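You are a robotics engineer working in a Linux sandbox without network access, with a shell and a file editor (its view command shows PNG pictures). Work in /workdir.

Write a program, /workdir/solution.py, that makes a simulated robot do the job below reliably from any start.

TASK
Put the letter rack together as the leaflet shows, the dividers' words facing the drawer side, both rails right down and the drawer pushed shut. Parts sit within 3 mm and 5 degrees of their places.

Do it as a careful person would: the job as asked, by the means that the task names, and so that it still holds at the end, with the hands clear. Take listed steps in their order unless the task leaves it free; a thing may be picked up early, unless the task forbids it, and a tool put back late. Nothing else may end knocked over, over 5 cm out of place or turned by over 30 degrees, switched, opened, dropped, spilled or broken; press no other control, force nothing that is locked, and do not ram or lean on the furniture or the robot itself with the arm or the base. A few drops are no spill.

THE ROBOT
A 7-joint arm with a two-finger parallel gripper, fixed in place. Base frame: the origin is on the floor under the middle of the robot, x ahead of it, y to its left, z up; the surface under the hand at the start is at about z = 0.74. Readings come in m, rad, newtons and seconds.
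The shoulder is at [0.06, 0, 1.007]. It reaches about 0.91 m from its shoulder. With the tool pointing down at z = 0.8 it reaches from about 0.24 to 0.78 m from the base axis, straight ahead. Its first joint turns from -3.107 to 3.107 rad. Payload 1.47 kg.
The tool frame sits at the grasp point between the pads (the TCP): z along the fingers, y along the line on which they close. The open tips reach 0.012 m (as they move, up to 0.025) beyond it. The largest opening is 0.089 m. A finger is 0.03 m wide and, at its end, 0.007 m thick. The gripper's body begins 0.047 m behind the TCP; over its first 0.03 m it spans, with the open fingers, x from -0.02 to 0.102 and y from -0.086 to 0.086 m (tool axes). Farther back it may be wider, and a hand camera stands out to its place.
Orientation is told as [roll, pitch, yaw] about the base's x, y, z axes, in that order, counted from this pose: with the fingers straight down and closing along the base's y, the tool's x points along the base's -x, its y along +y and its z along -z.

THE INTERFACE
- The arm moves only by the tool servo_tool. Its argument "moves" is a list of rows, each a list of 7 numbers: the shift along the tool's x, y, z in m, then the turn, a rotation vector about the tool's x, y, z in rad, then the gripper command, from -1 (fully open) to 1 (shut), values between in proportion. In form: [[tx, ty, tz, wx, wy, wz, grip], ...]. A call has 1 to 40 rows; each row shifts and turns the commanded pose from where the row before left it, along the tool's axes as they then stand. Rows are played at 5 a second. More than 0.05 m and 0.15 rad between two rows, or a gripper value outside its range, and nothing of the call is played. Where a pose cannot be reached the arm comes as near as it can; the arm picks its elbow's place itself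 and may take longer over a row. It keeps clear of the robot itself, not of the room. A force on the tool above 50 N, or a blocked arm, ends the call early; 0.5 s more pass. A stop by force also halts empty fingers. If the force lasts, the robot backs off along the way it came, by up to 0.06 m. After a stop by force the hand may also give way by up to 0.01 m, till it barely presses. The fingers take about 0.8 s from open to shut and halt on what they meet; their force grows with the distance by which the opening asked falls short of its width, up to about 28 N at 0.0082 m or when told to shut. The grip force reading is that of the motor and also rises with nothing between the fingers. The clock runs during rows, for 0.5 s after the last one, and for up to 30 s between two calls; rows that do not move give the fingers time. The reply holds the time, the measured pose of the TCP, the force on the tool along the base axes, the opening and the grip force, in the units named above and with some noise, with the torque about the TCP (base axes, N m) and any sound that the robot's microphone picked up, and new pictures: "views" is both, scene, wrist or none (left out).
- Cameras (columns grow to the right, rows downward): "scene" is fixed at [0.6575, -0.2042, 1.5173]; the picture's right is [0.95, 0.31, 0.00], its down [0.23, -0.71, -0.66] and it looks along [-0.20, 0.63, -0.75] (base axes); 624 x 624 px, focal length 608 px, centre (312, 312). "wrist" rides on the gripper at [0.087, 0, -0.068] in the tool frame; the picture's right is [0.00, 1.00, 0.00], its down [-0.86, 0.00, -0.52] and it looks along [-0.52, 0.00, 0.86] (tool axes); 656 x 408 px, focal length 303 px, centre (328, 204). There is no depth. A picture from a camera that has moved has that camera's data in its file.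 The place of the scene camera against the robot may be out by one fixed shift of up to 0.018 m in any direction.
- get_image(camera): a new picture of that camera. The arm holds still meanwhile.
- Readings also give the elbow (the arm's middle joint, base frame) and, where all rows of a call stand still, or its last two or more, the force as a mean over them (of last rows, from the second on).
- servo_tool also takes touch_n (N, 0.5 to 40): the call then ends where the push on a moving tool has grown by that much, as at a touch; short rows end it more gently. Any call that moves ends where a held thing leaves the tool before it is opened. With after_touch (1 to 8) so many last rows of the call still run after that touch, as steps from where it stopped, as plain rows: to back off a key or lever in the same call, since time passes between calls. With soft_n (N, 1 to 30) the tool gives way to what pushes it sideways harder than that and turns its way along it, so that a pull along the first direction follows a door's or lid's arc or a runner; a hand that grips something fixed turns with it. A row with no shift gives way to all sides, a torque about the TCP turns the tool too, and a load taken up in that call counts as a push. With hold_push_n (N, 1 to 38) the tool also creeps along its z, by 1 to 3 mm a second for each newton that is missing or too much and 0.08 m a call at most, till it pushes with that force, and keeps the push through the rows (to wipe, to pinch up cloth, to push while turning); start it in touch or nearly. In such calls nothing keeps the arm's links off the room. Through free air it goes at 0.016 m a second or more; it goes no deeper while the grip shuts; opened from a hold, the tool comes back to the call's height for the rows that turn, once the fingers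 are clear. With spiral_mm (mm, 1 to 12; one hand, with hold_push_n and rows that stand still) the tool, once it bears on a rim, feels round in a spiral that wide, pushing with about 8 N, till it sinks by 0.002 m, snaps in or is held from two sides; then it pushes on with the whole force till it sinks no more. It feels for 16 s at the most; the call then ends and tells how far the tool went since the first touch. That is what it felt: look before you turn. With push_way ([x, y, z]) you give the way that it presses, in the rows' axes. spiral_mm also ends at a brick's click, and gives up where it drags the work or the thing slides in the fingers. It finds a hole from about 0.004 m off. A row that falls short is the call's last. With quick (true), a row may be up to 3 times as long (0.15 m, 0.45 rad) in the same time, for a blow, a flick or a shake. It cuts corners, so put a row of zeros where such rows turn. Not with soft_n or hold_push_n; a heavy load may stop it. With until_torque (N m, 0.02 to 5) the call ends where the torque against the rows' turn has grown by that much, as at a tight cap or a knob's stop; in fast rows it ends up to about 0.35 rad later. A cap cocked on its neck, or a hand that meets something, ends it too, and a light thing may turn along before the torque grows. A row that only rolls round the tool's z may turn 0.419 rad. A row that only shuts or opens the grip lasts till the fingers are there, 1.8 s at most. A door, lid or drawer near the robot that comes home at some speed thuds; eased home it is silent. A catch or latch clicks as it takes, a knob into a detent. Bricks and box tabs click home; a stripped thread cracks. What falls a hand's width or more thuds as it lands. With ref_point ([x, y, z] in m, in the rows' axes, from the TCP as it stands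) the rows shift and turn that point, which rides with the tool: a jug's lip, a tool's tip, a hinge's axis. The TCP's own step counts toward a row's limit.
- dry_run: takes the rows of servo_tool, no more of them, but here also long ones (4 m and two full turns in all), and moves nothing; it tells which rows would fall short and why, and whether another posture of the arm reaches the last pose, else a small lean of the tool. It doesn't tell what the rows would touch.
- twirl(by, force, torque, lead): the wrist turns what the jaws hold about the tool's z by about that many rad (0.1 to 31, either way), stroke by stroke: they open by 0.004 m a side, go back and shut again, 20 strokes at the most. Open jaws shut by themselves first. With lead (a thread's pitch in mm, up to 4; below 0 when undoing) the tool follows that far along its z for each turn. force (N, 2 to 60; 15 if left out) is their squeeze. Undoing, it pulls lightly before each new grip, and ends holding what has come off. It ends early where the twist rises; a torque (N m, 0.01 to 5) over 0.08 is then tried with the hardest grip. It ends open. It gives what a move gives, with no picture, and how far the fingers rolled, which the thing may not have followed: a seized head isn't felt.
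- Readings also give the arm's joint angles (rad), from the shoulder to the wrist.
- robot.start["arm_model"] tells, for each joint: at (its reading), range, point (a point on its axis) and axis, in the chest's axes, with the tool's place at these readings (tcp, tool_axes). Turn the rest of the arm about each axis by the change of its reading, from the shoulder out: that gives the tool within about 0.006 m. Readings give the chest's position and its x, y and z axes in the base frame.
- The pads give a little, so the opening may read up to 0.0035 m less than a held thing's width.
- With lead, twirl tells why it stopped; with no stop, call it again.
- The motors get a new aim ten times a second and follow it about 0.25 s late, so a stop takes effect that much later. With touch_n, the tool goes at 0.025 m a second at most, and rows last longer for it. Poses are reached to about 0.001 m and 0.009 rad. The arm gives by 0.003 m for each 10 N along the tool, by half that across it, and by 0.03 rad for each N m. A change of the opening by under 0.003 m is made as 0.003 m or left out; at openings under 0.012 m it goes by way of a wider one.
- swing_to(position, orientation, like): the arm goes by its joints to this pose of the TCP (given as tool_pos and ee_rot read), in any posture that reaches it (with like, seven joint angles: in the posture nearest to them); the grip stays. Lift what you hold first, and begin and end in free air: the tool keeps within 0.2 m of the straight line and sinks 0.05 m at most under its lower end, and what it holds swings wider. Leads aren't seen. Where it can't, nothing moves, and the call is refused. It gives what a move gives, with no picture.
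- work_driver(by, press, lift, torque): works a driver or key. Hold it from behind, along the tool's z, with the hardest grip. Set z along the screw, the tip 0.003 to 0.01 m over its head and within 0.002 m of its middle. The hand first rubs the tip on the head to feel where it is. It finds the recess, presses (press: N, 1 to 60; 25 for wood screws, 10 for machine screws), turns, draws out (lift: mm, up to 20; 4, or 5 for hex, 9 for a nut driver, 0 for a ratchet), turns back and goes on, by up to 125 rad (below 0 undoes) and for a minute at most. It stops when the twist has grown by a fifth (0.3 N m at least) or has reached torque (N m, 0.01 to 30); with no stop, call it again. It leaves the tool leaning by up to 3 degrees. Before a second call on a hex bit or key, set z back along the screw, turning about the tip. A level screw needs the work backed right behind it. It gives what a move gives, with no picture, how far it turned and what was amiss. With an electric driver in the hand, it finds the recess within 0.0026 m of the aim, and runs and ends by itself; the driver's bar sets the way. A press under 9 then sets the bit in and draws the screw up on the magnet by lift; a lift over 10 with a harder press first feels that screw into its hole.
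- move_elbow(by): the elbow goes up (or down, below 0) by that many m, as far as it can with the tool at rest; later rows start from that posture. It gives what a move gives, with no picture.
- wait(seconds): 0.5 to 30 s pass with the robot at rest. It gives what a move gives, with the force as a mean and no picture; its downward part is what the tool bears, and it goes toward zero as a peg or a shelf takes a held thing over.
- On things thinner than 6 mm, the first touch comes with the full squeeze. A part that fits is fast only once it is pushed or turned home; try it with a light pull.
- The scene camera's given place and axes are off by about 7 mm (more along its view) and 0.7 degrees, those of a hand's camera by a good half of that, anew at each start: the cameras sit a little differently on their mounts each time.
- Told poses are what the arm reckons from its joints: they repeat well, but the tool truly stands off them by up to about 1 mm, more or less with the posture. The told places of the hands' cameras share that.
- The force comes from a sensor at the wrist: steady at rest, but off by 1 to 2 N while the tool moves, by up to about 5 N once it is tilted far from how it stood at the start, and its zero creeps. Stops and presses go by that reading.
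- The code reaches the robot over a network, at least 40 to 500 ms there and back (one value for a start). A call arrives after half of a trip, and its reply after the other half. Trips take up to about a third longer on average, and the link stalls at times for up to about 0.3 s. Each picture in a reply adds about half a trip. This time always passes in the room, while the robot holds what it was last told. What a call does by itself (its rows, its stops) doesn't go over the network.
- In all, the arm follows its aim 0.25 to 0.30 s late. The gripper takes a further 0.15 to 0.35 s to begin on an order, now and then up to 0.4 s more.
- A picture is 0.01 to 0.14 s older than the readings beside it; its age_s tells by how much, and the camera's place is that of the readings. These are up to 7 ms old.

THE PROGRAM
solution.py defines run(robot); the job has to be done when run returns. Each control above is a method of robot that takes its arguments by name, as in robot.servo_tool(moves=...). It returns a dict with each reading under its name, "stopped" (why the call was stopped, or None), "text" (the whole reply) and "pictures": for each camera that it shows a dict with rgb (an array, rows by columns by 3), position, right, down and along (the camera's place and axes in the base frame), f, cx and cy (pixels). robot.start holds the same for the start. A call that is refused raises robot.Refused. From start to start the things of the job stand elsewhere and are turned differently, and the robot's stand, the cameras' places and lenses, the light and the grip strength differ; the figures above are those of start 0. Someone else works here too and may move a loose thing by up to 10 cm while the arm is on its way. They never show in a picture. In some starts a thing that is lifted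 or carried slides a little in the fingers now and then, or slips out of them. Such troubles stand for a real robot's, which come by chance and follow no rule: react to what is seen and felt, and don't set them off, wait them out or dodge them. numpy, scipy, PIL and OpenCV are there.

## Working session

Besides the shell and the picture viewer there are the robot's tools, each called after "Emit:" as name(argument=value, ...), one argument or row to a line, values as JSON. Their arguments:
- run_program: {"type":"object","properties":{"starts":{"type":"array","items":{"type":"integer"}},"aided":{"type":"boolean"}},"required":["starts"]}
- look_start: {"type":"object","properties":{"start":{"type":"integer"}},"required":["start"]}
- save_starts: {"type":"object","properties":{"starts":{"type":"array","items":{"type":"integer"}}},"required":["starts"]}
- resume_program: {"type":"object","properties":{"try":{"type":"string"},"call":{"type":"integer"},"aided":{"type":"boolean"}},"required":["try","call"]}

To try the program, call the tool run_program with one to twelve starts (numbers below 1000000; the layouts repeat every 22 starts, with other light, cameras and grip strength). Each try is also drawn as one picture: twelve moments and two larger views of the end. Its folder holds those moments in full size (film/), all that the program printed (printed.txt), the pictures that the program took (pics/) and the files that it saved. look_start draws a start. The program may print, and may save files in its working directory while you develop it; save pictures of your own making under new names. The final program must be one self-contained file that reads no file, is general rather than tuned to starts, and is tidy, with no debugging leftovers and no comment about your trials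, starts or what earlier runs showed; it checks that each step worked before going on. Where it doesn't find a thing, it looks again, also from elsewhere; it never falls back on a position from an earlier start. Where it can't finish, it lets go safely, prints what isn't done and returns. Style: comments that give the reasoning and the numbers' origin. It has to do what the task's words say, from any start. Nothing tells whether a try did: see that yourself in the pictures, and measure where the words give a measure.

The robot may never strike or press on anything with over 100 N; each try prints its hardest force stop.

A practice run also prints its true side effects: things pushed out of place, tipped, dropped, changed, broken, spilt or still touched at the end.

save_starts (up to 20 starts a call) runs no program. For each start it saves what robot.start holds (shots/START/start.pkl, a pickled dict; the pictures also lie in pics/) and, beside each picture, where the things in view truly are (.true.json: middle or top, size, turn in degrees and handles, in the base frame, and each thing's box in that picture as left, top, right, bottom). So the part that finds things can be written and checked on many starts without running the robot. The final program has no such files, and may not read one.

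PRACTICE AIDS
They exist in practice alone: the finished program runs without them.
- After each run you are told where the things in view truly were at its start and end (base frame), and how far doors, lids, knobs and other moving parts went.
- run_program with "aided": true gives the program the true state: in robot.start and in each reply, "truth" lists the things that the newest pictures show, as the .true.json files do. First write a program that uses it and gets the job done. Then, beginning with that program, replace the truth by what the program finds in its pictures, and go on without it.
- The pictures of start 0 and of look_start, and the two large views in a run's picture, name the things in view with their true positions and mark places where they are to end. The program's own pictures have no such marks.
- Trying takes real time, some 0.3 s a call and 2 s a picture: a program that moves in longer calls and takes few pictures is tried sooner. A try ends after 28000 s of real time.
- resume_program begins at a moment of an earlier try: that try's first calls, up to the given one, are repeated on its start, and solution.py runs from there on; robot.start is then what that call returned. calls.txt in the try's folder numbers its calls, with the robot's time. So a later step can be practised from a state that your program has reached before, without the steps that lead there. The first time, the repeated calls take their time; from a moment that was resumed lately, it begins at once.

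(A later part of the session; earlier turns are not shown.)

```bash
cd /workdir && cat src/c_vision.py
```

```text
# ----------------------------------------------------------------------------
# Seeing: a coarse search over the table, then a fit of the shapes' edges.
# ----------------------------------------------------------------------------

# Colours as limits on log(R/G), log(B/G) and log(G), all relative to the table's wood,
# which takes out the light and the camera's cast. A row (a, b, g, c) asks that
# a log(R/G) + b log(B/G) + g log(G) > c; each limit lies midway to the nearest other colour.
COLOURS = {"blue": [(0, 1, 0, 0.45), (-1, 0, 0, 0.2), (0, 0, -1, -0.35)],
           "green": [(-1, 0, 0, 0.22), (-1, -1, 0, 0.2)],
           "yellow": [(0, -1, 0, 0.27), (-1, 0, 0, -0.25)],
           "red": [(1, 0, 0, 0.32)],
           "brown": [(2, 2, 0, 0.09), (1, 0, 0, -0.15), (-1, 0, 0, -0.35), (0, 0, -0.5, -0.05)],
           "white": [(0, 1, 0, 0.13), (-1, 0, 0, 0.05), (0, 0, 1, 0.1)],
           "pale": [(-2, 0, 0, 0.07), (1, 0, 0, -0.35), (0, -1, 0, -0.22)],
           "wood": [(1, 0, 0, -0.15), (-1, 0, 0, -0.17), (0, 1, 0, -0.25), (-1, -1, 0, -0.12), (0, 0, 1, -1.0)]}

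GAMMA = 2.2                                   # light against a picture's grey values
CELL = 3 * MM                                 # the search's grid

# How far a pose may be from what is expected: along x, y, z, then about x, y, z.
ROUGH = np.array([10 * MM] * 3 + [1 * DEG, 1 * DEG, 5 * DEG])                  # before calibrating
STANDING = np.array([10 * MM, 10 * MM, 0.5 * MM, 0.15 * DEG, 0.15 * DEG, 5 * DEG])
UPRIGHT = np.array([10 * MM, 10 * MM, 1 * MM, 1.5 * DEG, 0.3 * DEG, 5 * DEG])      # a plate with play
ANYHOW = np.array([10 * MM] * 3 + [10 * DEG] * 3)
AGAIN = np.array([2 * MM, 2 * MM, 0.5 * MM, 0.15 * DEG, 0.15 * DEG, 0.5 * DEG])    # from another posture
SEATED = np.array([3 * MM, 3 * MM, 3 * MM, 2 * DEG, 2 * DEG, 2 * DEG])
HELD = np.array([1 * MM, 0.5 * MM, 0.2 * MM, 0.5 * DEG, 0.15 * DEG, 0.5 * DEG])  # the pads close along y
FIXED = np.full(6, 1e-7)
MOUNT = np.array([4 * MM] * 3 + [0.5 * DEG] * 3 + [0.006])    # the camera on the hand; focal length
TRUST = 10.0                                  # per px squared: an edge is found to 0.2 or 0.3 px
JITTER = np.array([0.3 * MM] * 3 + [0.06 * DEG] * 3)          # a told pose against the true one


class View:
    """A picture of the wrist camera, with the hand's pose and opening at that time."""

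    def __init__(self, picture, tool, opening):
        self.raw = picture["rgb"].astype(np.float32)
        self.focal = picture["f"]
        self.centre = np.array([picture["cx"], picture["cy"]]) - 0.5     # as an array index
        self.tool = tool
        self.hand = hand_shape(round(opening / MM)).solids[-6:]
        self.jitter = np.zeros(6)
        self.light = self.rgb = None

    def balance(self, wood):
        """Scale the colours so that the table's wood is 1. A lens blurs light, not grey
        values, so edges are sought in the light; else bright things would seem larger."""
        self.light = cv2.GaussianBlur(((self.raw + 1) / np.float32(wood)) ** GAMMA, (0, 0), 0.6)
        self.rgb = self.light ** (1 / GAMMA)
        return self

    def tints(self):
        logs = np.log(cv2.GaussianBlur(self.rgb, (0, 0), 0.7))
        return np.dstack([logs[..., 0] - logs[..., 1], logs[..., 2] - logs[..., 1], logs[..., 1]])

    def colour(self, name):
        """From 0 to 1: how surely each pixel has this colour."""
        limits = np.float32(COLOURS[name])
        return np.clip((self.tints() @ limits[:, :3].T - limits[:, 3]).min(-1) / 0.1 + 0.5, 0, 1)

    def contains(self, pixels, border=4):
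        return ((pixels > border) & (pixels < np.array(self.raw.shape[1::-1]) - 1 - border)).all(-1)


def sample(image, pixels, how=cv2.INTER_LINEAR):
    """The image's values at an array of pixel places, which has two or three axes."""
    grid = np.float32(pixels if pixels.ndim == 3 else pixels[:, None])
    values = cv2.remap(image, grid[..., 0], grid[..., 1], how, borderMode=cv2.BORDER_REPLICATE)
    return values if pixels.ndim == 3 else values[:, 0]


def nearest_edges(image, pixels, normals, window):
    """Along each normal: the distance (px) to the likeliest colour step, and its contrast."""
    reach = np.arange(-window - 1.5, window + 1.6, 0.5)
    line = pixels[:, None] + reach[:, None] * normals[:, None]
    beside = (normals[:, ::-1] * [-1, 1])[:, None]
    profile = sum(sample(image, line + k * beside, cv2.INTER_CUBIC) for k in (-1, 0, 1)) / 3
    slope, reach = size(profile[:, 2:] - profile[:, :-2]), reach[1:-1]
    peaks = (slope[:, 1:-1] >= slope[:, 2:]) & (slope[:, 1:-1] > slope[:, :-2])
    brightness = np.maximum(profile[:, 2:-2].mean(-1), 0.03)
    contrast = peaks * slope[:, 1:-1] / (GAMMA * brightness ** (1 - 1 / GAMMA))     # in grey values
    merit = np.sqrt(contrast) * np.exp(-0.5 * (reach[1:-1] / window) ** 2)
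    rows, best = np.arange(len(pixels)), merit.argmax(1) + 1
    left, top, right = (slope[rows, best + k] for k in (-1, 0, 1))
    offset = reach[best] + 0.25 * (left - right) / np.minimum(left - 2 * top + right, -1e-6)
    return offset, contrast[rows, best - 1]


class Eyes:
    def __init__(self, picture, tool):
        # The camera's place is always reckoned from the tool's: its own told place wanders
        # against that by a millimetre or two, which would move what the hand holds.
        axes = np.column_stack([picture["right"], picture["down"], picture["along"]])
        self.lens = inverse(tool) @ pose(Rotation.from_matrix(axes).as_matrix(), picture["position"])
        self.mount = np.zeros(7)              # the error of that, see MOUNT
        self.things = []                      # all that may hide something

    def camera(self, view):
        return view.tool @ self.lens @ step(self.mount[:6] + view.jitter)

    def project(self, view, points):
        """Pixel places of points in the base frame, and the points in the camera's frame."""
        local = carry(inverse(self.camera(view)), points)
        focal = view.focal * (1 + self.mount[6])
        return focal * local[..., :2] / np.maximum(local[..., 2:], 1 * MM) + view.centre, local

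    def in_sight(self, view, points, things):
        """Which points are in the picture and behind neither the fingers nor the things."""
        seen = view.contains(self.project(view, points)[0])
        eye = self.camera(view)[:3, 3]
        # A thing shrinks a little so as not to hide its own edges; the fingers grow,
        # so that their edges are not taken for a part's.
        bodies = [(view.tool, view.hand, 1.5 * MM)]
        bodies += [(t.place(view.tool), t.shape.solids, -0.15 * MM) for t in things if t.at is not None]
        for place, solids, grow in bodies:
            back = inverse(place)
            local, local_eye = carry(back, points), carry(back, eye)
            for solid in solids:
                seen[seen] = ~solid.hides(local[seen], local_eye, grow)
        return seen

    def plan_view(self, views, cue, grid):
        """A cue's strength over a level grid of points, as the views' mean."""
        total, count = 0, 0
        for view in views:
            pixels = self.project(view, grid)[0]
            coarse = grid[::4, ::4]
            seen = self.in_sight(view, coarse.reshape(-1, 3), []).reshape(coarse.shape[:2])
            seen = np.kron(seen, np.ones((4, 4), np.float32))[:grid.shape[0], :grid.shape[1]]
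            if cue == "edge":
                plan = sample(view.rgb, pixels)
                gx, gy = (cv2.Sobel(plan, -1, *order) / 8 for order in ((0, 1), (1, 0)))
                across = ((gx + 1j * gy) ** 2).sum(-1)
                # Clear edges count alike, whatever their contrast; wood grain stays under 0.04.
                strength = -across / (np.abs(across) + 0.06 ** 2)
            else:
                # Where another divider is in the way, the picture says nothing either way.
                own = view.colour(cue)
                other = sum(view.colour(name) for name in DIVIDER_TOPS if name != cue)
                strength = sample(np.clip(2 * own + other * (cue in DIVIDER_TOPS), 0, 2) - 1, pixels)
            total, count = total + strength * seen, count + seen
        mean = ndimage.gaussian_filter(total / np.maximum(count, 1), 1.2)
        return mean[::2, ::2].astype(np.complex64)

    def search(self, shape, views, middle, reach, count):
        """The likeliest poses of an upright shape with its foot at middle's height."""
        extent = max(size(points[:, :2]).max() for _, points, _ in shape.cues)
        cells = fft.next_fast_len(int(2 * (reach + extent) / CELL))
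        line = (np.arange(2 * cells) - cells) * CELL / 2
        level = np.stack(np.meshgrid(line, line, [0.0], indexing="ij"), -1)[:, :, 0] + middle
        spectra = [fft.fft2(self.plan_view(views, cue, level + [0, 0, points[0, 2]]))
                   for cue, points, _ in shape.cues]
        yaws = np.arange(0, shape.span + 1e-6, CELL / extent)
        best, best_yaw = np.full((cells, cells), -np.inf), np.zeros((cells, cells))
        for yaw in yaws:
            product = 0
            for spectrum, (cue, points, weights) in zip(spectra, shape.cues):
                index = np.round(carry(turn(z=yaw), points)[:, :2] / CELL).astype(int)
                pattern = np.zeros((cells, cells), np.complex64)
                np.add.at(pattern, tuple(index.T), weights * (np.exp(2j * yaw) if cue == "edge" else 1))
                product = product + spectrum * fft.fft2(pattern).conj()
            score = fft.ifft2(product).real
            best_yaw[score > best] = yaw
            best = np.maximum(best, score)
        level = level[::2, ::2]
        peaks = (best == ndimage.maximum_filter(best, 7)) & (size(level - middle) < reach)
        order = np.argsort(-best[peaks])[:count]
        best /= sum(np.abs(weights).sum() for _, _, weights in shape.cues)
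        return [(shift(*level[peaks][k]) @ turn(z=best_yaw[peaks][k]), best[peaks][k]) for k in order]

    def evidence(self, view, colour):
        """For each pixel: 1 if it has the colour and no known part accounts for that, 0 if
        it tells nothing, as a finger or a known thing may be in the way, else -1."""
        image = 2 * view.colour(colour) - 1
        bodies = [(view.tool, view.hand, True)]
        bodies += [(t.place(view.tool), t.shape.solids, next(iter(t.shape.paint), None) == colour)
                   for t in self.things if t.at is not None]
        covered = np.zeros((2, *image.shape), np.uint8)
        for place, solids, blind in bodies:
            for solid in solids:
                pixels, local = self.project(view, carry(place, solid.corners))
                if local[:, 2].min() > 10 * MM:
                    cv2.fillConvexPoly(covered[int(blind)], cv2.convexHull(np.int32(pixels.round())), 1)
        hidden, blind = (cv2.dilate(layer, np.ones((3, 3))) for layer in covered)
        return np.pad((np.maximum(image, hidden - 1.0) * (1 - blind))[8:-8, 8:-8], 8).astype(np.float32)

    def vote(self, views, images, points):
        """The mean of the views' images at an array of points with three axes."""
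        return np.mean([sample(image, self.project(view, points)[0]) for view, image in zip(views, images)], 0)

    def hunt(self, shape, views, masks, grid, count):
        """The likeliest poses of a part that lies anyhow among the grid's points. Many
        random poses are tried, and the best climb on until their dots show their colour.
        The masks tell which pixels of each view may count for a pose."""
        random = np.random.default_rng(0)
        middle = next(iter(shape.paint.values())).mean(0)
        sharp = {colour: [np.minimum(self.evidence(view, colour), mask) for view, mask in zip(views, masks)]
                 for colour in shape.paint}

        def dots(axes, places, colour):
            return (shape.paint[colour] - middle) @ axes.transpose(0, 2, 1) + places[:, None]

        def score(axes, places, blur):
            total = 0
            for colour, images in sharp.items():
                points = dots(axes, places, colour)
                sunk = (grid[..., 2].min() - points[..., 2].min(1)).clip(0)
                images = [cv2.GaussianBlur(image, (0, 0), blur) for image in images]
                total = total + self.vote(views, images, points).mean(1) - sunk / (20 * MM)
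            return total / len(sharp)

        odds = (self.vote(views, next(iter(sharp.values())), grid).ravel() - 0.2).clip(0) ** 3
        if odds.sum() == 0:
            return []
        places = random.choice(grid.reshape(-1, 3), 30000, p=odds / odds.sum(dtype=float))
        axes = Rotation.random(len(places), random).as_matrix()
        scores = score(axes, places, 3)
        for spread, climbers in zip(np.geomspace(1, 0.05, 24), np.geomspace(400, 60, 24).astype(int)):
            best = np.argsort(-scores)[:climbers].repeat(16)
            steps = random.normal(size=(len(best), 6)) * spread * (np.arange(len(best)) % 16 > 0)[:, None]
            axes = Rotation.from_rotvec(12 * DEG * steps[:, 3:]).as_matrix() @ axes[best]
            places = places[best] + 8 * MM * steps[:, :3]
            scores = score(axes, places, 1 + 2 * spread)
            best = scores.reshape(-1, 16).argmax(1) + 16 * np.arange(climbers)
            axes, places, scores = axes[best], places[best], scores[best]
        points = np.hstack([dots(axes, places, colour) for colour in sharp])
        kept = []
        for k in np.argsort(-scores):
            if all(cKDTree(points[other]).query(points[k])[0].max() > 10 * MM for other in kept):
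                kept.append(k)
        # Colour hardly tells a rail's top from its foot, nor a cup's: the edges have to.
        return [(pose(axes[k], places[k]) @ turn(y=flip) @ shift(*-middle), scores[k])
                for k in kept[:count] for flip in (0, np.pi)]

    def match(self, view, thing, others, window):
        """The thing's edge points that the view shows: their numbers, their normals in the
        picture, and the distances and contrasts of the colour steps found there."""
        shape, place = thing.shape, thing.place(view.tool)
        points = carry(place, shape.points)
        seen = self.in_sight(view, points, others)
        if shape.span == 0:
            # A round thing's upright lines show only where the line of sight grazes it.
            sight = (carry(inverse(place), self.camera(view)[:3, 3]) - shape.points)[:, :2]
            facing = (sight * shape.points[:, :2]).sum(1) / size(sight) / size(shape.points[:, :2])
            seen &= (shape.ways[:, 2] == 0) | (np.abs(facing) < np.sin(5 * DEG))
        index = np.flatnonzero(seen)
        if len(index) == 0:
            return index, np.zeros((0, 2)), np.zeros(0), np.zeros(0)
        pixels = self.project(view, points[index])[0]
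        ways = self.project(view, carry(place, shape.points + shape.ways * 0.1 * MM)[index])[0] - pixels
        ways /= size(ways)[:, None] + 1e-12
        normals = ways[:, ::-1] * [-1, 1]
        # Edges less than 3 px apart blur into one another and would pull each other.
        a, b = cKDTree(pixels).query_pairs(4.0, output_type="ndarray").T
        apart = np.abs(((pixels[a] - pixels[b]) * normals[a]).sum(1))
        clash = (apart > 0.7) & (apart < 3) & (np.abs((ways[a] * ways[b]).sum(1)) > 0.8)
        keep = np.ones(len(index), bool)
        keep[a[clash]] = keep[b[clash]] = False
        if not keep.any():
            return index[keep], normals[keep], np.zeros(0), np.zeros(0)
        return (index[keep], normals[keep]) + nearest_edges(view.light, pixels[keep], normals[keep], window)

    def fit(self, loose, views, windows=(5, 3, 2, 1.5), calibrate=False):
        """Move things so that their edges lie on the pictures'. loose maps each thing to
        its leeway. With calibrate the camera's mount is found as well. Gives, for each
        thing, the share of its visible edge points that then lie on a clear edge."""
        things = list(loose)
        others = things + [t for t in self.things if t not in loose]
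        bodies = [(k, thing, body, seat) for k, thing in enumerate(things)
                  for body, seat in [(thing, np.eye(4)), *thing.riders.items()]]
        starts = [t.at for t in things]
        mount_at = 6 * len(things)
        # With one view the told pose's error cannot be told from the things' poses.
        leeway = np.concatenate([*loose.values(), MOUNT if calibrate else np.full(7, 1e-7),
                                 *[JITTER if len(views) > 1 else FIXED] * len(views)])
        expected = np.r_[np.zeros(mount_at), self.mount * (not calibrate), np.zeros(6 * len(views))]
        state = np.r_[np.zeros(mount_at), self.mount, np.zeros(6 * len(views))]

        def adopt():
            for k, thing in enumerate(things):
                thing.at = starts[k] @ step(state[6 * k:])
            self.mount = state[mount_at:mount_at + 7].copy()
            for k, view in enumerate(views):
                view.jitter = state[mount_at + 7 + 6 * k:][:6].copy()

        adopt()
        for window in windows:
            slopes, misses, weights = [np.zeros((0, len(state)))], [np.zeros(0)], [np.zeros(0)]
            for v, view in enumerate(views):
                for k, thing, body, seat in bodies:
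                    index, normals, miss, contrast = self.match(view, body, others, window)
                    own, place = carry(seat, body.shape.points[index]), thing.place(view.tool)
                    pixels, local = self.project(view, carry(place, own))
                    # How many pixels the point moves along its normal for each m in camera axes.
                    outward = ((pixels - view.centre) * normals).sum(1)
                    rate = np.column_stack([view.focal * normals, -outward]) / local[:, 2:]
                    own_rate = rate @ self.camera(view)[:3, :3].T @ place[:3, :3]
                    by_camera = -np.hstack([rate, np.cross(local, rate)])
                    slope = np.zeros((len(index), len(state)))
                    slope[:, 6 * k:6 * k + 6] = np.hstack([own_rate, np.cross(own, own_rate)])
                    slope[:, mount_at:mount_at + 7] = np.column_stack([by_camera, outward])
                    slope[:, mount_at + 7 + 6 * v:][:, :6] = by_camera * (not thing.held)
                    slopes.append(slope * leeway)
                    misses.append(miss)
                    weights.append(np.clip((contrast - 0.03) / 0.12, 0, 1) * body.shape.say(index))
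            slopes, misses, weights = map(np.concatenate, (slopes, misses, weights))
            change = np.zeros(len(state))
            for scale in (window / 2, window / 3, window / 4, window / 5, window / 5):
                # Cauchy weights, narrowing, so that shadows and grain lose their say.
                trust = TRUST * weights / (1 + ((misses - slopes @ change) / scale) ** 2) ** 2
                change = np.linalg.solve((slopes.T * trust) @ slopes + np.eye(len(state)),
                                         slopes.T @ (trust * misses) + (expected - state) / leeway)
            state = state + change * leeway
            adopt()
        shares = [self.agreement(thing, views, others) for thing in things]
        for view in views:
            view.jitter = np.zeros(6)
        return shares

    def agreement(self, thing, views, others):
        """The share of a thing's visible edge points that lie on a clear edge."""
        found = [self.match(view, body, others, 1.5) for view in views for body in (thing, *thing.riders)]
        good = sum(((np.abs(miss) < 0.7) & (contrast > 0.05)).sum() for _, _, miss, contrast in found)
        return good / (sum(len(index) for index, *_ in found) + 10)


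PITCH = 5 * MM                                # the grid of the table's map


class Floor:
    """A map of the table's top, less the leaflet and whatever else lies there."""

    def __init__(self, eyes, views, middle):
        self.eyes = eyes
        line = np.arange(-0.65, 0.65, PITCH)
        self.points = np.stack(np.meshgrid(line, line, [0.0], indexing="ij"), -1)[:, :, 0] + middle
        votes = np.zeros(self.points.shape[:2])
        for view in views:
            seen = eyes.in_sight(view, self.points.reshape(-1, 3), eyes.things).reshape(votes.shape)
            votes += seen * (sample(view.colour("wood"), eyes.project(view, self.points)[0]) - 0.5)
        under = self.under([(t.at, t.shape) for t in eyes.things if t.at is not None])
        # Things hide a strip round their feet, and shadows leave small gaps.
        self.top = ndimage.binary_closing((votes > 0) | ndimage.binary_dilation(under, iterations=4), iterations=3)

    def under(self, bodies):
        """The cells that lie under the bodies, which are poses with shapes."""
        cells = np.zeros(self.points.shape[:2], np.uint8)
        for place, shape in bodies:
            corners = (carry(place, shape.bounds.corners) - self.points[0, 0])[:, 1::-1] / PITCH
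            cv2.fillConvexPoly(cells, cv2.convexHull(np.int32(corners.round())), 1)
        return cells > 0

    def room(self, bodies):
        """A function that tells how far places are from the bodies and from the top's edges."""
        free = self.top & ~self.under(bodies)
        distance = PITCH * (ndimage.distance_transform_edt(free) - ndimage.distance_transform_edt(~free))

        def at(places):
            cells = (places - flat(self.points[0, 0])) / PITCH
            return ndimage.map_coordinates(distance, [cells.real, cells.imag], order=1, mode="nearest")
        return at

    def mask(self, view):
        """The pixels that have the top behind them; the room's floor is as brown as a rail."""
        corner = inverse(self.eyes.camera(view)) @ shift(*self.points[0, 0])
        lens = np.array([[view.focal, 0, view.centre[0]], [0, view.focal, view.centre[1]], [0, 0, 1]])
        return cv2.warpPerspective(np.float32(self.top), lens @ corner[:3, [1, 0, 3]] * [PITCH, PITCH, 1],
                                   view.raw.shape[1::-1])

    def space(self, middle, reach):
        """Points over the top round middle, up to the height of a divider on its end."""
        near = self.points[self.top & (size((self.points - middle)[..., :2]) < reach)]
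        return near[::1 + len(near) // 10000, None] + np.arange(1, 160, 6)[:, None] * MM * UP
```

```bash
cd /workdir && cat src/d_arm.py src/e_kit.py
```

```text
# ----------------------------------------------------------------------------
# Moving: straight lines for short moves, arcs round the shoulder for long ones.
# ----------------------------------------------------------------------------

DOWN = pose(np.diag([-1.0, 1, -1]))           # the tool's axes where ee_rot reads zero
OUTWARD = pose(np.diag([1.0, -1, -1]))        # fingers down, the camera on the +x side
FULL_OPENING = 0.089
SPIN_LIMIT = 2.6                              # joint 7 ends at 3.05 rad; the elbow's sway takes the rest


class Trouble(Exception):
    """A step did not work out; the text says how."""


class Arm:
    def __init__(self, robot):
        self.robot = robot
        start = robot.start
        self.shoulder = np.array(start["chest position"]) + start["arm_model"]["point"][1]
        self.read(start)
        self.aim = self.tool                  # the commanded pose, from which rows count
        self.grip = -1.0
        self.free_force = self.force

    def read(self, reply):
        self.reply = reply
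        self.tool = pose(Rotation.from_euler("xyz", reply["ee_rot"]).as_matrix(), reply["tool_pos"]) @ DOWN
        self.opening = reply["opening"]
        self.force = np.array(reply.get("mean force", reply["wrist_force"]))
        self.stopped = reply.get("stopped") or ("out of reach" if "out of reach" in reply.get("text", "") else None)

    def slack(self, T):
        """How much farther the arm could stretch at this pose. From the arm's model: the
        wrist lies 0.247 m behind the TCP and 0.076 m off its axis, 0.649 m out at most."""
        wrist = T[:3, 3] - 0.247 * T[:3, 2] - self.shoulder
        lengthwise = wrist @ T[:3, 2]
        return 0.649 - np.hypot(lengthwise, size(wrist - lengthwise * T[:3, 2]) - 0.076)

    def bearing(self, point):
        """The direction and the level distance of a point from the shoulder."""
        x, y = (point - self.shoulder)[:2]
        return np.arctan2(y, x), np.hypot(x, y)

    def radial(self, direction, distance, z):
        """An upright frame at that place, its x pointing away from the shoulder."""
        return shift(*self.shoulder[:2]) @ turn(z=direction) @ shift(distance, 0, z)

    def to_polar(self, T):
        """Direction, distance, height, two angles of lean, and the spin about the fingers.
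        The spin is 0 with the camera outward, which is the middle of joint 7's range."""
        direction, distance = self.bearing(T[:3, 3])
        local = turn(z=-direction) @ T @ OUTWARD
        axis = np.cross([0, 0, 1], local[:3, 2])
        lean = axis / (size(axis) + 1e-12) * np.arctan2(size(axis), local[2, 2])
        return np.array([direction, distance, T[2, 3], *lean[:2], heading(turn(*-lean) @ local)])

    def from_polar(self, polar):
        return self.radial(*polar[:3]) @ turn(*polar[3:5]) @ turn(z=polar[5]) @ OUTWARD

    def reaches(self, T):
        """Whether the arm is neither stretched out, nor folded up, nor wound up at a pose."""
        return (self.slack(T) > 6 * MM and self.bearing(carry(T, [0, 0, -0.247]))[1] > 0.15
                and abs(self.to_polar(T)[5]) < SPIN_LIMIT - 0.25 * tilt(T @ OUTWARD))

    def unwind(self, z):
        """Swing to the posture that all moves here count on: elbow up, joint 7 in mid-range."""
        direction = self.bearing(self.tool[:3, 3])[0]
        goal = self.from_polar([direction, 0.45, z, 0, 0, 0])
        angles = Rotation.from_matrix((goal @ DOWN)[:3, :3]).as_euler("xyz")
        self.read(self.robot.swing_to(position=goal[:3, 3].tolist(), orientation=angles.tolist(),
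                                      like=[float(direction), 0, 0, 1.6, 0, 1.5, 0]))
        self.aim = self.tool

    def move(self, *goals, pace=25 * MM, rest=0, **options):
        """Go straight through the goals, by pace in each row. Tells whether it got there."""
        path = [self.aim]
        for goal in goals:
            here = path[-1]
            change = between(here, goal)
            # A turn counts as the way of a point 0.2 m off.
            count = int(np.ceil(max(size(change[:3]), 0.2 * size(change[3:]), 1e-9) / pace))
            path += [blend(here, goal, (k + 1) / count) for k in range(count)]
        path += [path[-1]] * rest
        for first in range(0, len(path) - 1, 40):
            piece = path[first:first + 41]
            rows = [[*between(a, b).tolist(), self.grip] for a, b in zip(piece, piece[1:])]
            self.read(self.robot.servo_tool(moves=rows, **options))
            self.aim = piece[-1]
            if self.stopped:
                self.aim = self.where_stopped(piece)
                return False
        return True

    def where_stopped(self, path):
        """The commanded pose after a stop: on the path after a touch, else as measured."""
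        if "row's line" not in self.stopped:
            return self.tool
        fine = [blend(a, b, share) for a, b in zip(path, path[1:]) for share in np.linspace(0, 1, 21)]
        return min(fine, key=lambda T: size(T[:3, 3] - self.tool[:3, 3]))

    def rest(self, **options):
        """Stand still in free air, for a steady force reading or a picture. The count of
        the commanded pose drifts by a millimetre or two, so it is drawn to the measured one."""
        self.move(rest=2, **options)
        self.aim = blend(self.aim, self.tool, 0.5)
        self.free_force = self.force

    def push(self, way):
        """The force (N) with which the tool bears along a direction."""
        return (self.free_force - self.force) @ way

    def nudge(self, way, **options):
        return self.move(shift(*way) @ self.aim, **options)

    def feel(self, *goals, force=6.0, pace=5 * MM):
        """Go through the goals, but stop at a touch. Tells whether the way was free."""
        return self.move(*goals, pace=pace, touch_n=force)

    def trim(self, goal, point, ways):
        """Go to a pose so that a point of the load is true along the given ways. The motors'
        aims come in steps of 1 mm and half a degree, so it may take a few small tries."""
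        in_hand = carry(inverse(goal), point)
        if not self.feel(goal):
            return False
        for _ in range(4):
            miss = (point - carry(self.tool, in_hand)) @ ways.T
            if np.abs(miss).max() < 0.3 * MM:
                break
            if not self.nudge(0.8 * miss @ ways):
                return False
        return True

    def open_to(self, opening):
        self.grip = float(1 - 2 * opening / FULL_OPENING)
        self.move(rest=1)


# ----------------------------------------------------------------------------
# The kit: where each part goes, how it can be held, and how it can rest.
# ----------------------------------------------------------------------------

Hold = namedtuple("Hold", "pose width")       # the tool in a part's frame; the part's width there
APPROACH, RELEASE = 16 * MM, 8 * MM           # by how much more than that the fingers open
LEANS = range(-136, 137, 8)

RECESS = np.array([RECESS_X, RECESS_Y, 0]) * MM
MOUTH_X = sum(MOUTH_XS) / 2
DRAWER_SEAT = shift(MOUTH_X * MM, (-BASE_Y - DRAWER_FACE) * MM, MOUTH_ZS[0] * MM)


def grasp(x, y, z, width, spin, lean=0, beyond=0, frame=np.eye(4)):
    """The fingertips round a point, or so far beyond it (mm). spin turns the camera from +x;
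    lean tilts the wrist away from the camera's side (degrees)."""
    tips = frame @ shift(x * MM, y * MM, z * MM) @ turn(z=spin * DEG) @ turn(y=-lean * DEG) @ OUTWARD
    return Hold(tips @ shift(z=beyond * MM - tip_length(width * MM)), width * MM)


def pinches(points, width, spins=(0, 180), beyond=0):
    return [grasp(*point, width, spin, lean, beyond) for point in points for lean in LEANS for spin in spins]


def edge_holds(z, width, corners):
    """Holds for a board that lies flat: the pads take two opposite edges, and their low
    corners, at the given x for each lean, stay 0.5 mm above what it lies on."""
    return [grasp(x - 15 * np.cos(lean * DEG), face * z, 15 * np.sin(lean * DEG) - 2.5, width, 180, lean,
                  frame=turn(z=end) @ turn(x=face * np.pi / 2))
            for lean, x in corners.items() for end in (0, np.pi) for face in (1, -1)]


def board_rests(on_end):
    """A flat board is set up in two stages: by its edges onto one end, then by its faces."""
    return [[turn(y=on_end), turn(y=-on_end)], [turn(x=np.pi / 2), turn(x=-np.pi / 2)]]


class Part(Thing):
    def __init__(self, name, shape, seats, grasps, holds, rests, short=np.eye(4)):
        super().__init__(name, shape)
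        self.seats = seats                    # the like poses that it may have on the base
        self.short = short                    # the shift from those to where it is let go
        self.grasps = grasps                  # the holds by which it is put in, the best first
        self.holds = grasps + holds           # all holds
        # Its attitudes on the table, each with the number of stages to standing upright.
        self.rests = []
        for stage, attitudes in enumerate([[np.eye(4)], *rests]):
            for attitude in attitudes:
                points = carry(attitude, shape.skin)
                low, high = points.min(0), points.max(0)
                self.rests.append((stage, shift(*-(low + high)[:2] / 2, -low[2]) @ attitude))


def make_divider(colour, slot_y):
    top = DIVIDER_TOPS[colour]
    # More than 24 mm down, the flare of the fingers would meet the taller neighbour.
    grasps = [grasp(0, 0, top - 24, 6, spin) for spin in (180, 0)]
    holds = pinches([(x, 0, top - 22) for x in (0, -28, 28)] + [(x, 0, 24) for x in (-66, 66)], 6)
    # Only the lowest one balances on the end of an ear; the others rest on ear and crown.
    on_end = np.pi / 2 + np.arctan2(82 - 42.5, top - 3.5 - 40) * (top > 80)
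    return Part(f"{colour} divider", divider_shape(colour, top),
                [shift(SLOT_X * MM, slot_y * MM, (BASE_TOP - TAB) * MM)], grasps,
                holds + edge_holds(26, 28, {45: 59, 35: 60, 0: 79}), board_rests(on_end))


def make_rail(name, shape, x):
    # Beside the tall dividers the hand may have to keep to the rail's front end, or lean.
    grasps = [grasp(along, 0, RAIL_TOP - 15, 6, spin, lean)
              for lean in (0, 10, 20, 30) for along in (0, -12, 12, -24, 24, -36, 36) for spin in (0, 180)]
    holds = pinches([(0, 0, 22), (-40, 0, 22), (40, 0, 22), (-36, 0, 33), (36, 0, 33)], 6)
    seats = [shift(x * MM, 0, BASE_TOP * MM) @ turn(z=yaw) for yaw in (np.pi / 2, -np.pi / 2)]
    # The fingers would meet the dividers' ears, so a rail is let go 9 mm high.
    return Part(name, shape, seats, grasps, holds + edge_holds(RAIL_TOP / 2, RAIL_TOP, {45: 0, 35: 0, 0: 15}),
                board_rests(np.pi / 2), shift(z=9 * MM))


def make_drawer():
    # It is held by its sides near the front, and so can be slid in till 44 mm are left.
    grasps = [grasp(0, -13 + 0.4 * lean, 9 + 0.26 * lean, 50, spin, lean)
              for lean in (0, 10, 20) for spin in (90, -90)]
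    holds = pinches([(0, y, z) for y in (-10, 25) for z in (6, 16)], 50, (90, -90))
    return Part("drawer", drawer_shape(), [DRAWER_SEAT], grasps, holds, [[turn(x=-np.pi / 2)]], shift(y=-44 * MM))


def make_cup():
    # It often stands beyond the reach of the upright hand.
    grasps = [grasp(0, 0, CUP_TOP - 20, 2 * CUP_R, 0, lean, 10) for lean in range(0, 51, 5)]
    holds = pinches([(0, 0, CUP_TOP - 25), (0, 0, 25)], 2 * CUP_R, beyond=8)
    floor = shift(*RECESS + (BASE_TOP - RECESS_DEPTH) * MM * UP)
    return Part("pen cup", cup_shape(), [floor @ turn(z=yaw * DEG) for yaw in range(0, 360, 20)],
                grasps, holds, [[turn(y=np.pi / 2)]])
```

```bash
cd /workdir && cat src/f_bench.py
```

```text
# ----------------------------------------------------------------------------
# The bench: what stands where, how to find it, and how to get round it.
# ----------------------------------------------------------------------------

TABLE = 0.74                                  # the table's height, as the task gives it
RACK_TOP = 0.175                              # the tallest divider ends 164 mm above it
HIGH = TABLE + 0.35                           # where the hand may swing freely
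TOPPLED = 6 * DEG                             # a standing divider has up to 3 degrees of play

# An edge fit finds a thing from 2 or 3 mm off; these starts widen that to 10 mm.
ROUND_ABOUT = [shift()] + [shift(radius * MM * np.cos(angle), radius * MM * np.sin(angle))
                           for radius, count in ((4, 6), (8, 12))
                           for angle in np.arange(count) * 2 * np.pi / count]


class Bench:
    def __init__(self, robot):
        self.arm = Arm(robot)
        self.eyes = Eyes(robot.start["pictures"]["wrist"], self.arm.tool)
        self.wood = self.floor = None
        self.table = TABLE
        # The scene camera is aimed at the work, which tells where to look first.
        scene = robot.start["pictures"]["scene"]
        way = np.array(scene["along"])
        self.ahead = self.arm.bearing(scene["position"] + way * (TABLE - scene["position"][2]) / way[2])[0]
        self.middle = self.arm.radial(self.ahead, 0.55, TABLE)[:3, 3]

        rail, tray = rail_shape(), tray_shape()
        self.base = Thing("base", base_shape())
        self.dividers = [make_divider(colour, y) for colour, y in zip(DIVIDER_TOPS, SLOT_YS)]
        self.rails = [make_rail(name, rail, x) for name, x in zip(("first rail", "second rail"), RAIL_XS)]
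        self.drawer, self.cup = make_drawer(), make_cup()
        self.trays = [Thing("divider tray", tray), Thing("fittings tray", tray)]
        self.parts = [*self.dividers, *self.rails, self.drawer, self.cup]         # in the leaflet's order
        self.things = self.eyes.things = [self.base, *self.parts, *self.trays]
        self.seats = self.base.riders         # the parts that are in their places
        self.waiting = {}                     # the dividers that are in their tray, with their poses on it
        self.read = set()                     # the dividers whose words are known to be on the -y face
        self.bumped = False                   # whether things may have moved unseen
        self.askew = False                    # whether the load may have moved in the fingers

    @property
    def load(self):
        return next((part for part in self.parts if part.held), None)

    def lose(self, thing):
        """Note that a thing has to be looked for, round the place where it was."""
        if thing.at is not None:
            thing.last = thing.place(self.arm.tool)[:3, 3]
        thing.at, thing.held = None, False
        self.read.discard(thing)

    def standing(self, spare=()):
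        """The things that are known to be on the table, but for the spared ones."""
        return [t for t in self.things if t.at is not None and not t.held and t not in spare]

    # -- getting about --------------------------------------------------------

    def room(self, tool, opening, spare=(), limit=20 * MM):
        """The least gap between the hand with its load and all else but the spared things."""
        moving = [(tool, hand_shape(round(opening / MM)))]
        moving += [(tool @ t.at, t.shape) for t in self.things if t.held and t not in spare]
        for place, shape in moving:
            limit = min(limit, carry(place, shape.skin)[:, 2].min() - self.table)
            for thing in self.standing(spare):
                limit = thing.shape.apart(shape, inverse(thing.at) @ place, limit)
        return limit

    def lowest(self, tool):
        """The height over the table of the lowest point of the hand and its load."""
        shapes = [(tool, hand_shape(0))] + [(tool @ t.at, t.shape) for t in self.things if t.held]
        return min(carry(place, shape.skin)[:, 2].min() for place, shape in shapes) - self.table

    def raised(self, polar, z):
        """The same polar pose at another height, drawn in until it is within reach."""
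        polar = np.r_[polar[:2], z, polar[3:]]
        while self.arm.slack(self.arm.from_polar(polar)) < 6 * MM and polar[1] > 0.3:
            polar[1] -= 5 * MM
        return polar

    def within_reach(self, T):
        polar = self.arm.to_polar(T)
        return self.arm.from_polar(self.raised(polar, polar[2]))

    def routes(self, start, end, levels):
        """Ways between two polar poses: at each level direct, or round a corner."""
        for level in levels:
            up, down = self.raised(start, max(level, start[2])), self.raised(end, max(level, end[2]))
            for turning, drawing in ((0.5, 0.5), (0.7, 0), (1, 0), (0.3, 1), (0, 1)):
                corner = up + (down - up) * [turning, drawing, 1, 0.5, 0.5, drawing]
                stops = [start, up, self.raised(corner, max(up[2], down[2])), down, end]
                path = []
                for a, b in zip(stops, stops[1:]):
                    # Rows of 25 mm or 0.12 rad at most, the arc round the shoulder included.
                    count = int(np.ceil(size((b - a) * [0.7, 1, 1, 0.25, 0.25, 0.22]) / 0.025))
                    path += [self.arm.from_polar(a + (b - a) * (k + 1) / count) for k in range(count)]
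                yield path

    def route(self, goal):
        """A free way to a pose. Things may have been moved unseen, so the empty hand goes
        far only above everything. A load is carried no higher than it has to be."""
        arm = self.arm
        change = between(arm.aim, goal)
        level = min(arm.aim[2, 3], goal[2, 3])
        far = size(change[:3]) > 0.13 or size(change[3:]) > 0.5
        if far and not self.load or self.bumped or any(thing.at is None for thing in self.things):
            level = max(T[2, 3] + RACK_TOP + 5 * MM - self.lowest(T) for T in (arm.aim, goal))
        # A load that has slid may hang 25 mm lower than is known.
        margin = (45 if self.load and self.askew else 20) * MM
        ends = [(T, self.room(T, arm.opening, limit=margin) - 1.5 * MM) for T in (arm.aim, goal)]

        def free(T):
            """The ends may be tight; from there on the gap has to grow."""
            needed = min(margin, *(room + 0.3 * size((T - end)[:2, 3]) for end, room in ends))
            return arm.slack(T) > 2 * MM and self.room(T, arm.opening, limit=margin) >= needed

        for path in self.routes(arm.to_polar(arm.aim), arm.to_polar(goal), level + 0.003 * np.arange(10) ** 2):
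            if all(map(free, path)):
                return path
        raise Trouble("there is no free way for the hand")

    def travel(self, goal):
        """Go to a pose. Down among the things, or with a load, the hand feels its way."""
        arm = self.arm
        for wary, stretch in groupby(self.route(goal), lambda T: bool(self.load) or self.lowest(T) < RACK_TOP):
            if not (arm.feel(*stretch, force=8, pace=35 * MM) if wary else arm.move(*stretch, pace=35 * MM)):
                self.bumped = "left the tool" not in arm.stopped
                raise Trouble(f"the hand was stopped on its way ({arm.stopped})")

    def rise(self):
        """Go straight up, out of everything's way."""
        self.arm.move(self.within_reach(shift(z=max(0, HIGH - self.arm.aim[2, 3])) @ self.arm.aim))

    # -- looking --------------------------------------------------------------

    def look(self):
        self.arm.rest(views="wrist")
        view = View(self.arm.reply["pictures"]["wrist"], self.arm.tool, self.arm.opening)
        return view if self.wood is None else view.balance(self.wood)

    def viewpoint(self, point, distance, spin, lean):
        """The tool's pose that has the point in the picture, clear of the fingers and their
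        load. They lean outward by lean, or by as much more as the reach demands."""
        direction, out = self.arm.bearing(point)
        in_hand = carry(self.eyes.lens, distance * np.array([0.45 * bool(self.load), -0.1, 1]))
        for extra in np.arange(0, 0.9, 0.05):
            goal = self.arm.from_polar([direction, out, point[2], 0, -lean - extra, spin]) @ shift(*-in_hand)
            if self.arm.slack(goal) > 20 * MM:
                break
        return self.within_reach(shift(z=max(0, RACK_TOP + 5 * MM - self.lowest(goal))) @ goal)

    def look_at(self, point, distance, spin=0.0, lean=0.0):
        self.travel(self.viewpoint(point, distance, spin, lean))
        return self.look()

    def look_from(self, point, distance, side):
        """A picture of a point, with the camera as far to one side of it as it can get."""
        goals = [self.viewpoint(point, distance, spin, lean)
                 for spin in np.arange(-2.4, 2.5, 0.3) for lean in (0, 0.2)]
        goals = [T for T in goals if self.arm.bearing(T[:3, 3])[1] > 0.27]
        self.travel(max(goals, key=lambda T: (T @ self.eyes.lens)[:3, 3] @ side))
        return self.look()

    def look_round(self, point, distance, spins):
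        """Pictures of a point from several sides, beginning with the nearest."""
        spin = self.arm.to_polar(self.arm.aim)[5]
        return [self.look_at(point, distance, each) for each in sorted(spins, reverse=bool(spin > 0))]

    def survey(self, distance=0.68):
        """Three pictures of the table, side by side, from high enough to clear all on it."""
        start = self.arm.bearing(self.arm.tool[:3, 3])[0]
        views = []
        for offset in sorted((-0.5, 0.0, 0.5), reverse=bool(start > self.ahead)):
            point = self.arm.radial(self.ahead + offset, distance, self.table)[:3, 3]
            views.append(self.look_at(point, 0.44, lean=0.6))
        if self.wood is None:
            # The middle rows of these pictures show mostly bare table.
            self.wood = np.median(np.concatenate([v.raw[200:300, 220:440].reshape(-1, 3) for v in views]), 0)
        return [view.balance(self.wood) for view in views]

    # -- finding --------------------------------------------------------------

    def footings(self, thing):
        """The heights (mm) at which a thing may stand, its usual one first."""
        if thing not in self.parts:
            return [0]
        return [TRAY_FLOOR + (thing in self.dividers), 0, BASE_TOP - RECESS_DEPTH]

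    def leeway(self, thing):
        if tilt(thing.at) > TOPPLED:
            return ANYHOW / 3
        return UPRIGHT if thing in self.dividers + self.rails else STANDING

    def upright_guesses(self, thing, views, middle, reach, footings, tries=3):
        """Poses, with their scores, in which a thing may stand round middle."""
        twins = [t for t in self.standing([thing]) if t.shape is thing.shape]
        guesses = []
        for footing in footings:
            level = np.r_[middle[:2], self.table + footing * MM]
            for place, score in self.eyes.search(thing.shape, views, level, reach, tries + len(twins)):
                if score > 0.2 and all(size(place[:2, 3] - twin.at[:2, 3]) > 15 * MM for twin in twins):
                    guesses.append((place, score))
        # Dividers hide much of the base, but the first of them tells where it is.
        for rider, seat in list(thing.riders.items())[:1]:
            for place, score in self.upright_guesses(rider, views, middle, reach + 0.06, [seat[2, 3] / MM], 1):
                guesses += [(place @ turn(z=flip) @ inverse(seat), score) for flip in (0, np.pi)]
        return guesses

    def all_guesses(self, thing, views, middle, reach):
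        """The same for a thing that may also have fallen, the likeliest first."""
        guesses = self.upright_guesses(thing, views, middle, reach, self.footings(thing))
        if thing in self.parts:
            masks = [self.floor.mask(view) for view in views]
            guesses += self.eyes.hunt(thing.shape, views, masks, self.floor.space(middle, reach), 4)
        return sorted(guesses, key=lambda guess: -guess[1])

    def confirm(self, thing, views, guesses, leeway=None):
        """Fit each guess to the edges and keep the best, if it is good. True finds have
        shares of 0.7 and more and scores from 0.4; false ones stay under half of that."""
        before, found = thing.at, []
        for thing.at, score in guesses:
            loose = {thing: self.leeway(thing) if leeway is None else leeway}
            share = self.eyes.fit(loose, views, (6, 4, 3, 2, 1.5))[0]
            found.append((score * share, share, thing.at))
        merit, share, thing.at = max(found, key=lambda entry: entry[0], default=(0, 0, None))
        print(f"  confirm {thing.name}: {np.round(sorted(m for m, *_ in found)[:-5:-1], 2)} {share:.2f}") #D
        if merit < (0.3 if thing is self.base else 0.22) or share < 0.5:
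            thing.at = before
            return False
        return True

    def spot(self, thing, views, middle, reach, tries=3, leeway=None):
        """Search the views for a thing that stands as usual round middle."""
        guesses = self.upright_guesses(thing, views, middle, reach, self.footings(thing)[:1], tries)
        return self.confirm(thing, views, guesses, leeway)

    def measure(self, thing, views, leeway, enough, starts=ROUND_ABOUT):
        """Fit a thing from its known pose and, while too few edges agree, from poses round
        about it. Gives the share of those that agree."""
        known, found = thing.at, []
        for start in starts:
            thing.at = known @ start
            share = self.eyes.fit({thing: leeway}, views)[0]
            # Each doubt of the known pose has to be earned.
            found.append((share - 0.1 * bool(found), share, thing.at))
            if share > enough:
                break
        _, share, thing.at = max(found, key=lambda entry: entry[0])
        print(f"    measure {thing.name} {share:.2f} ({len(found)}: {found[0][1]:.2f})", between(known, thing.at) / UNITS) #D
        return share

    def calibrate(self, views):
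        """Find how the camera sits on the hand from views of the base from all round."""
        leeway = STANDING + [0, 0, 2 * MM, 0, 0, 0]
        self.base.at = levelled(self.base.at, TABLE)
        share = self.eyes.fit({self.base: leeway}, views, (10, 8, 6, 4, 3, 2, 1.5, 1.5), calibrate=True)[0]
        print(f"  calibrate {share:.2f} {np.round(self.eyes.mount / MM, 1)} table {self.base.at[2, 3]:.4f}") #D
        if share < 0.7:
            self.eyes.mount = np.zeros(7)
            self.lose(self.base)
            raise Trouble("the pictures of the base do not agree")
        self.table = self.middle[2] = self.base.at[2, 3]

    def find_all(self):
        """Find the base, calibrate the camera on it, then find the trays and what they hold."""
        self.arm.unwind(HIGH)
        views = self.survey()
        if not any(self.spot(self.base, [view], self.middle, 0.35, 2, ROUGH)
                   for view in (views[1], views[0], views[2])):
            views = self.survey(0.55)
            if not any(self.spot(self.base, [view], self.middle, 0.45, 3, ROUGH) for view in views):
                raise Trouble("the base is not to be seen")
        rounds = self.look_round(carry(self.base.at, [0, 0, BASE_TOP * MM]), 0.34, (-1.9, 0, 1.9))
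        self.calibrate(views + rounds)
        # Seen from the robot, the dividers are left of the base, the other parts right.
        direction = self.arm.bearing(self.base.at[:3, 3])[0]
        left, right = (self.arm.radial(direction + side, 0.66, self.table)[:3, 3] for side in (0.5, -0.5))
        tray = self.trays[1]
        # In the second round it is known what hides what.
        for thing in [tray, *self.parts] * 2:
            if thing.at is None:
                inside = thing not in self.dividers and tray.at is not None
                thing.last = left if thing in self.dividers else tray.at[:3, 3] if inside else right
                self.spot(thing, views, thing.last, 0.16 if inside else 0.25)
        self.floor = Floor(self.eyes, views + rounds, self.middle)

    def hints(self, thing):
        """Where to look for a lost thing: where it was, then where a survey suggests."""
        points = [thing.last]
        yield thing.last
        for place, _ in self.all_guesses(thing, self.survey(0.6), self.middle, 0.5):
            if len(points) < 3 and all(size((place[:3, 3] - point)[:2]) > 0.08 for point in points):
                points.append(place[:3, 3])
                yield points[-1]

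    def find(self, thing):
        if not self.load:
            self.arm.open_to(FULL_OPENING)
        for point in self.hints(thing):
            views = self.look_round(np.r_[point[:2], self.table + 30 * MM], 0.36, (-1.8, 0, 1.8))
            guesses = self.all_guesses(thing, views, point, 0.2)
            if self.confirm(thing, views, guesses, ANYHOW if thing in self.parts else STANDING):
                break
        else:
            raise Trouble(f"the {thing.name} is not to be seen")
        print(f"  found {thing.name}", (thing.at[:3, 3] - thing.last) / MM, (thing.at[2, 3] - self.table) / MM, tilt(thing.at) / DEG) #D
        if tilt(thing.at) < TOPPLED / 2:
            thing.at = levelled(thing.at, thing.at[2, 3])
        if thing in self.waiting:
            self.follow(thing)

    def face_robot(self, part):
        """Of a flat part's two like poses, take the one whose -y side is toward the robot."""
        if part.at[:2, 1] @ (part.at[:2, 3] - self.arm.shoulder[:2]) < 0:
            part.at = part.at @ turn(z=np.pi)

    def in_tray(self, divider):
        """Whether a divider stands at the height of its tray's grooves."""
        return tilt(divider.at) < TOPPLED and abs((divider.at[2, 3] - self.table) / MM - TRAY_FLOOR - 1) < 3.5

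    def place_tray(self):
        """The dividers' tray hardly shows against the table, but it lies under their row,
        with its middle 12 mm behind theirs."""
        row = [divider for divider in self.dividers if self.in_tray(divider)] or self.dividers
        self.face_robot(row[0])
        middle = np.mean([divider.at[:2, 3] for divider in row], 0)
        tray = self.trays[0]
        tray.at = shift(*middle, self.table) @ turn(z=heading(row[0].at)) @ shift(y=12 * MM)
        self.waiting = {divider: inverse(tray.at) @ divider.at for divider in row}

    def follow(self, divider):
        """A divider that has moved but still stands in its groove has taken the tray along."""
        tray = self.trays[0]
        expected = tray.at @ self.waiting[divider]
        if not self.in_tray(divider):
            del self.waiting[divider]
        elif size((divider.at - expected)[:2, 3]) > 10 * MM:
            tray.at = levelled(divider.like(expected) @ inverse(self.waiting[divider]), self.table)
            self.bumped = True

    def review(self):
        """Look whether all things still are where they were."""
        if not self.load:
            self.rise()
            self.arm.unwind(HIGH)
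        views = self.survey(0.62)
        self.bumped = False
        for thing in self.standing([*self.seats, self.trays[0]]):
            if self.measure(thing, views, self.leeway(thing), 0.6) < 0.55:
                self.lose(thing)
```

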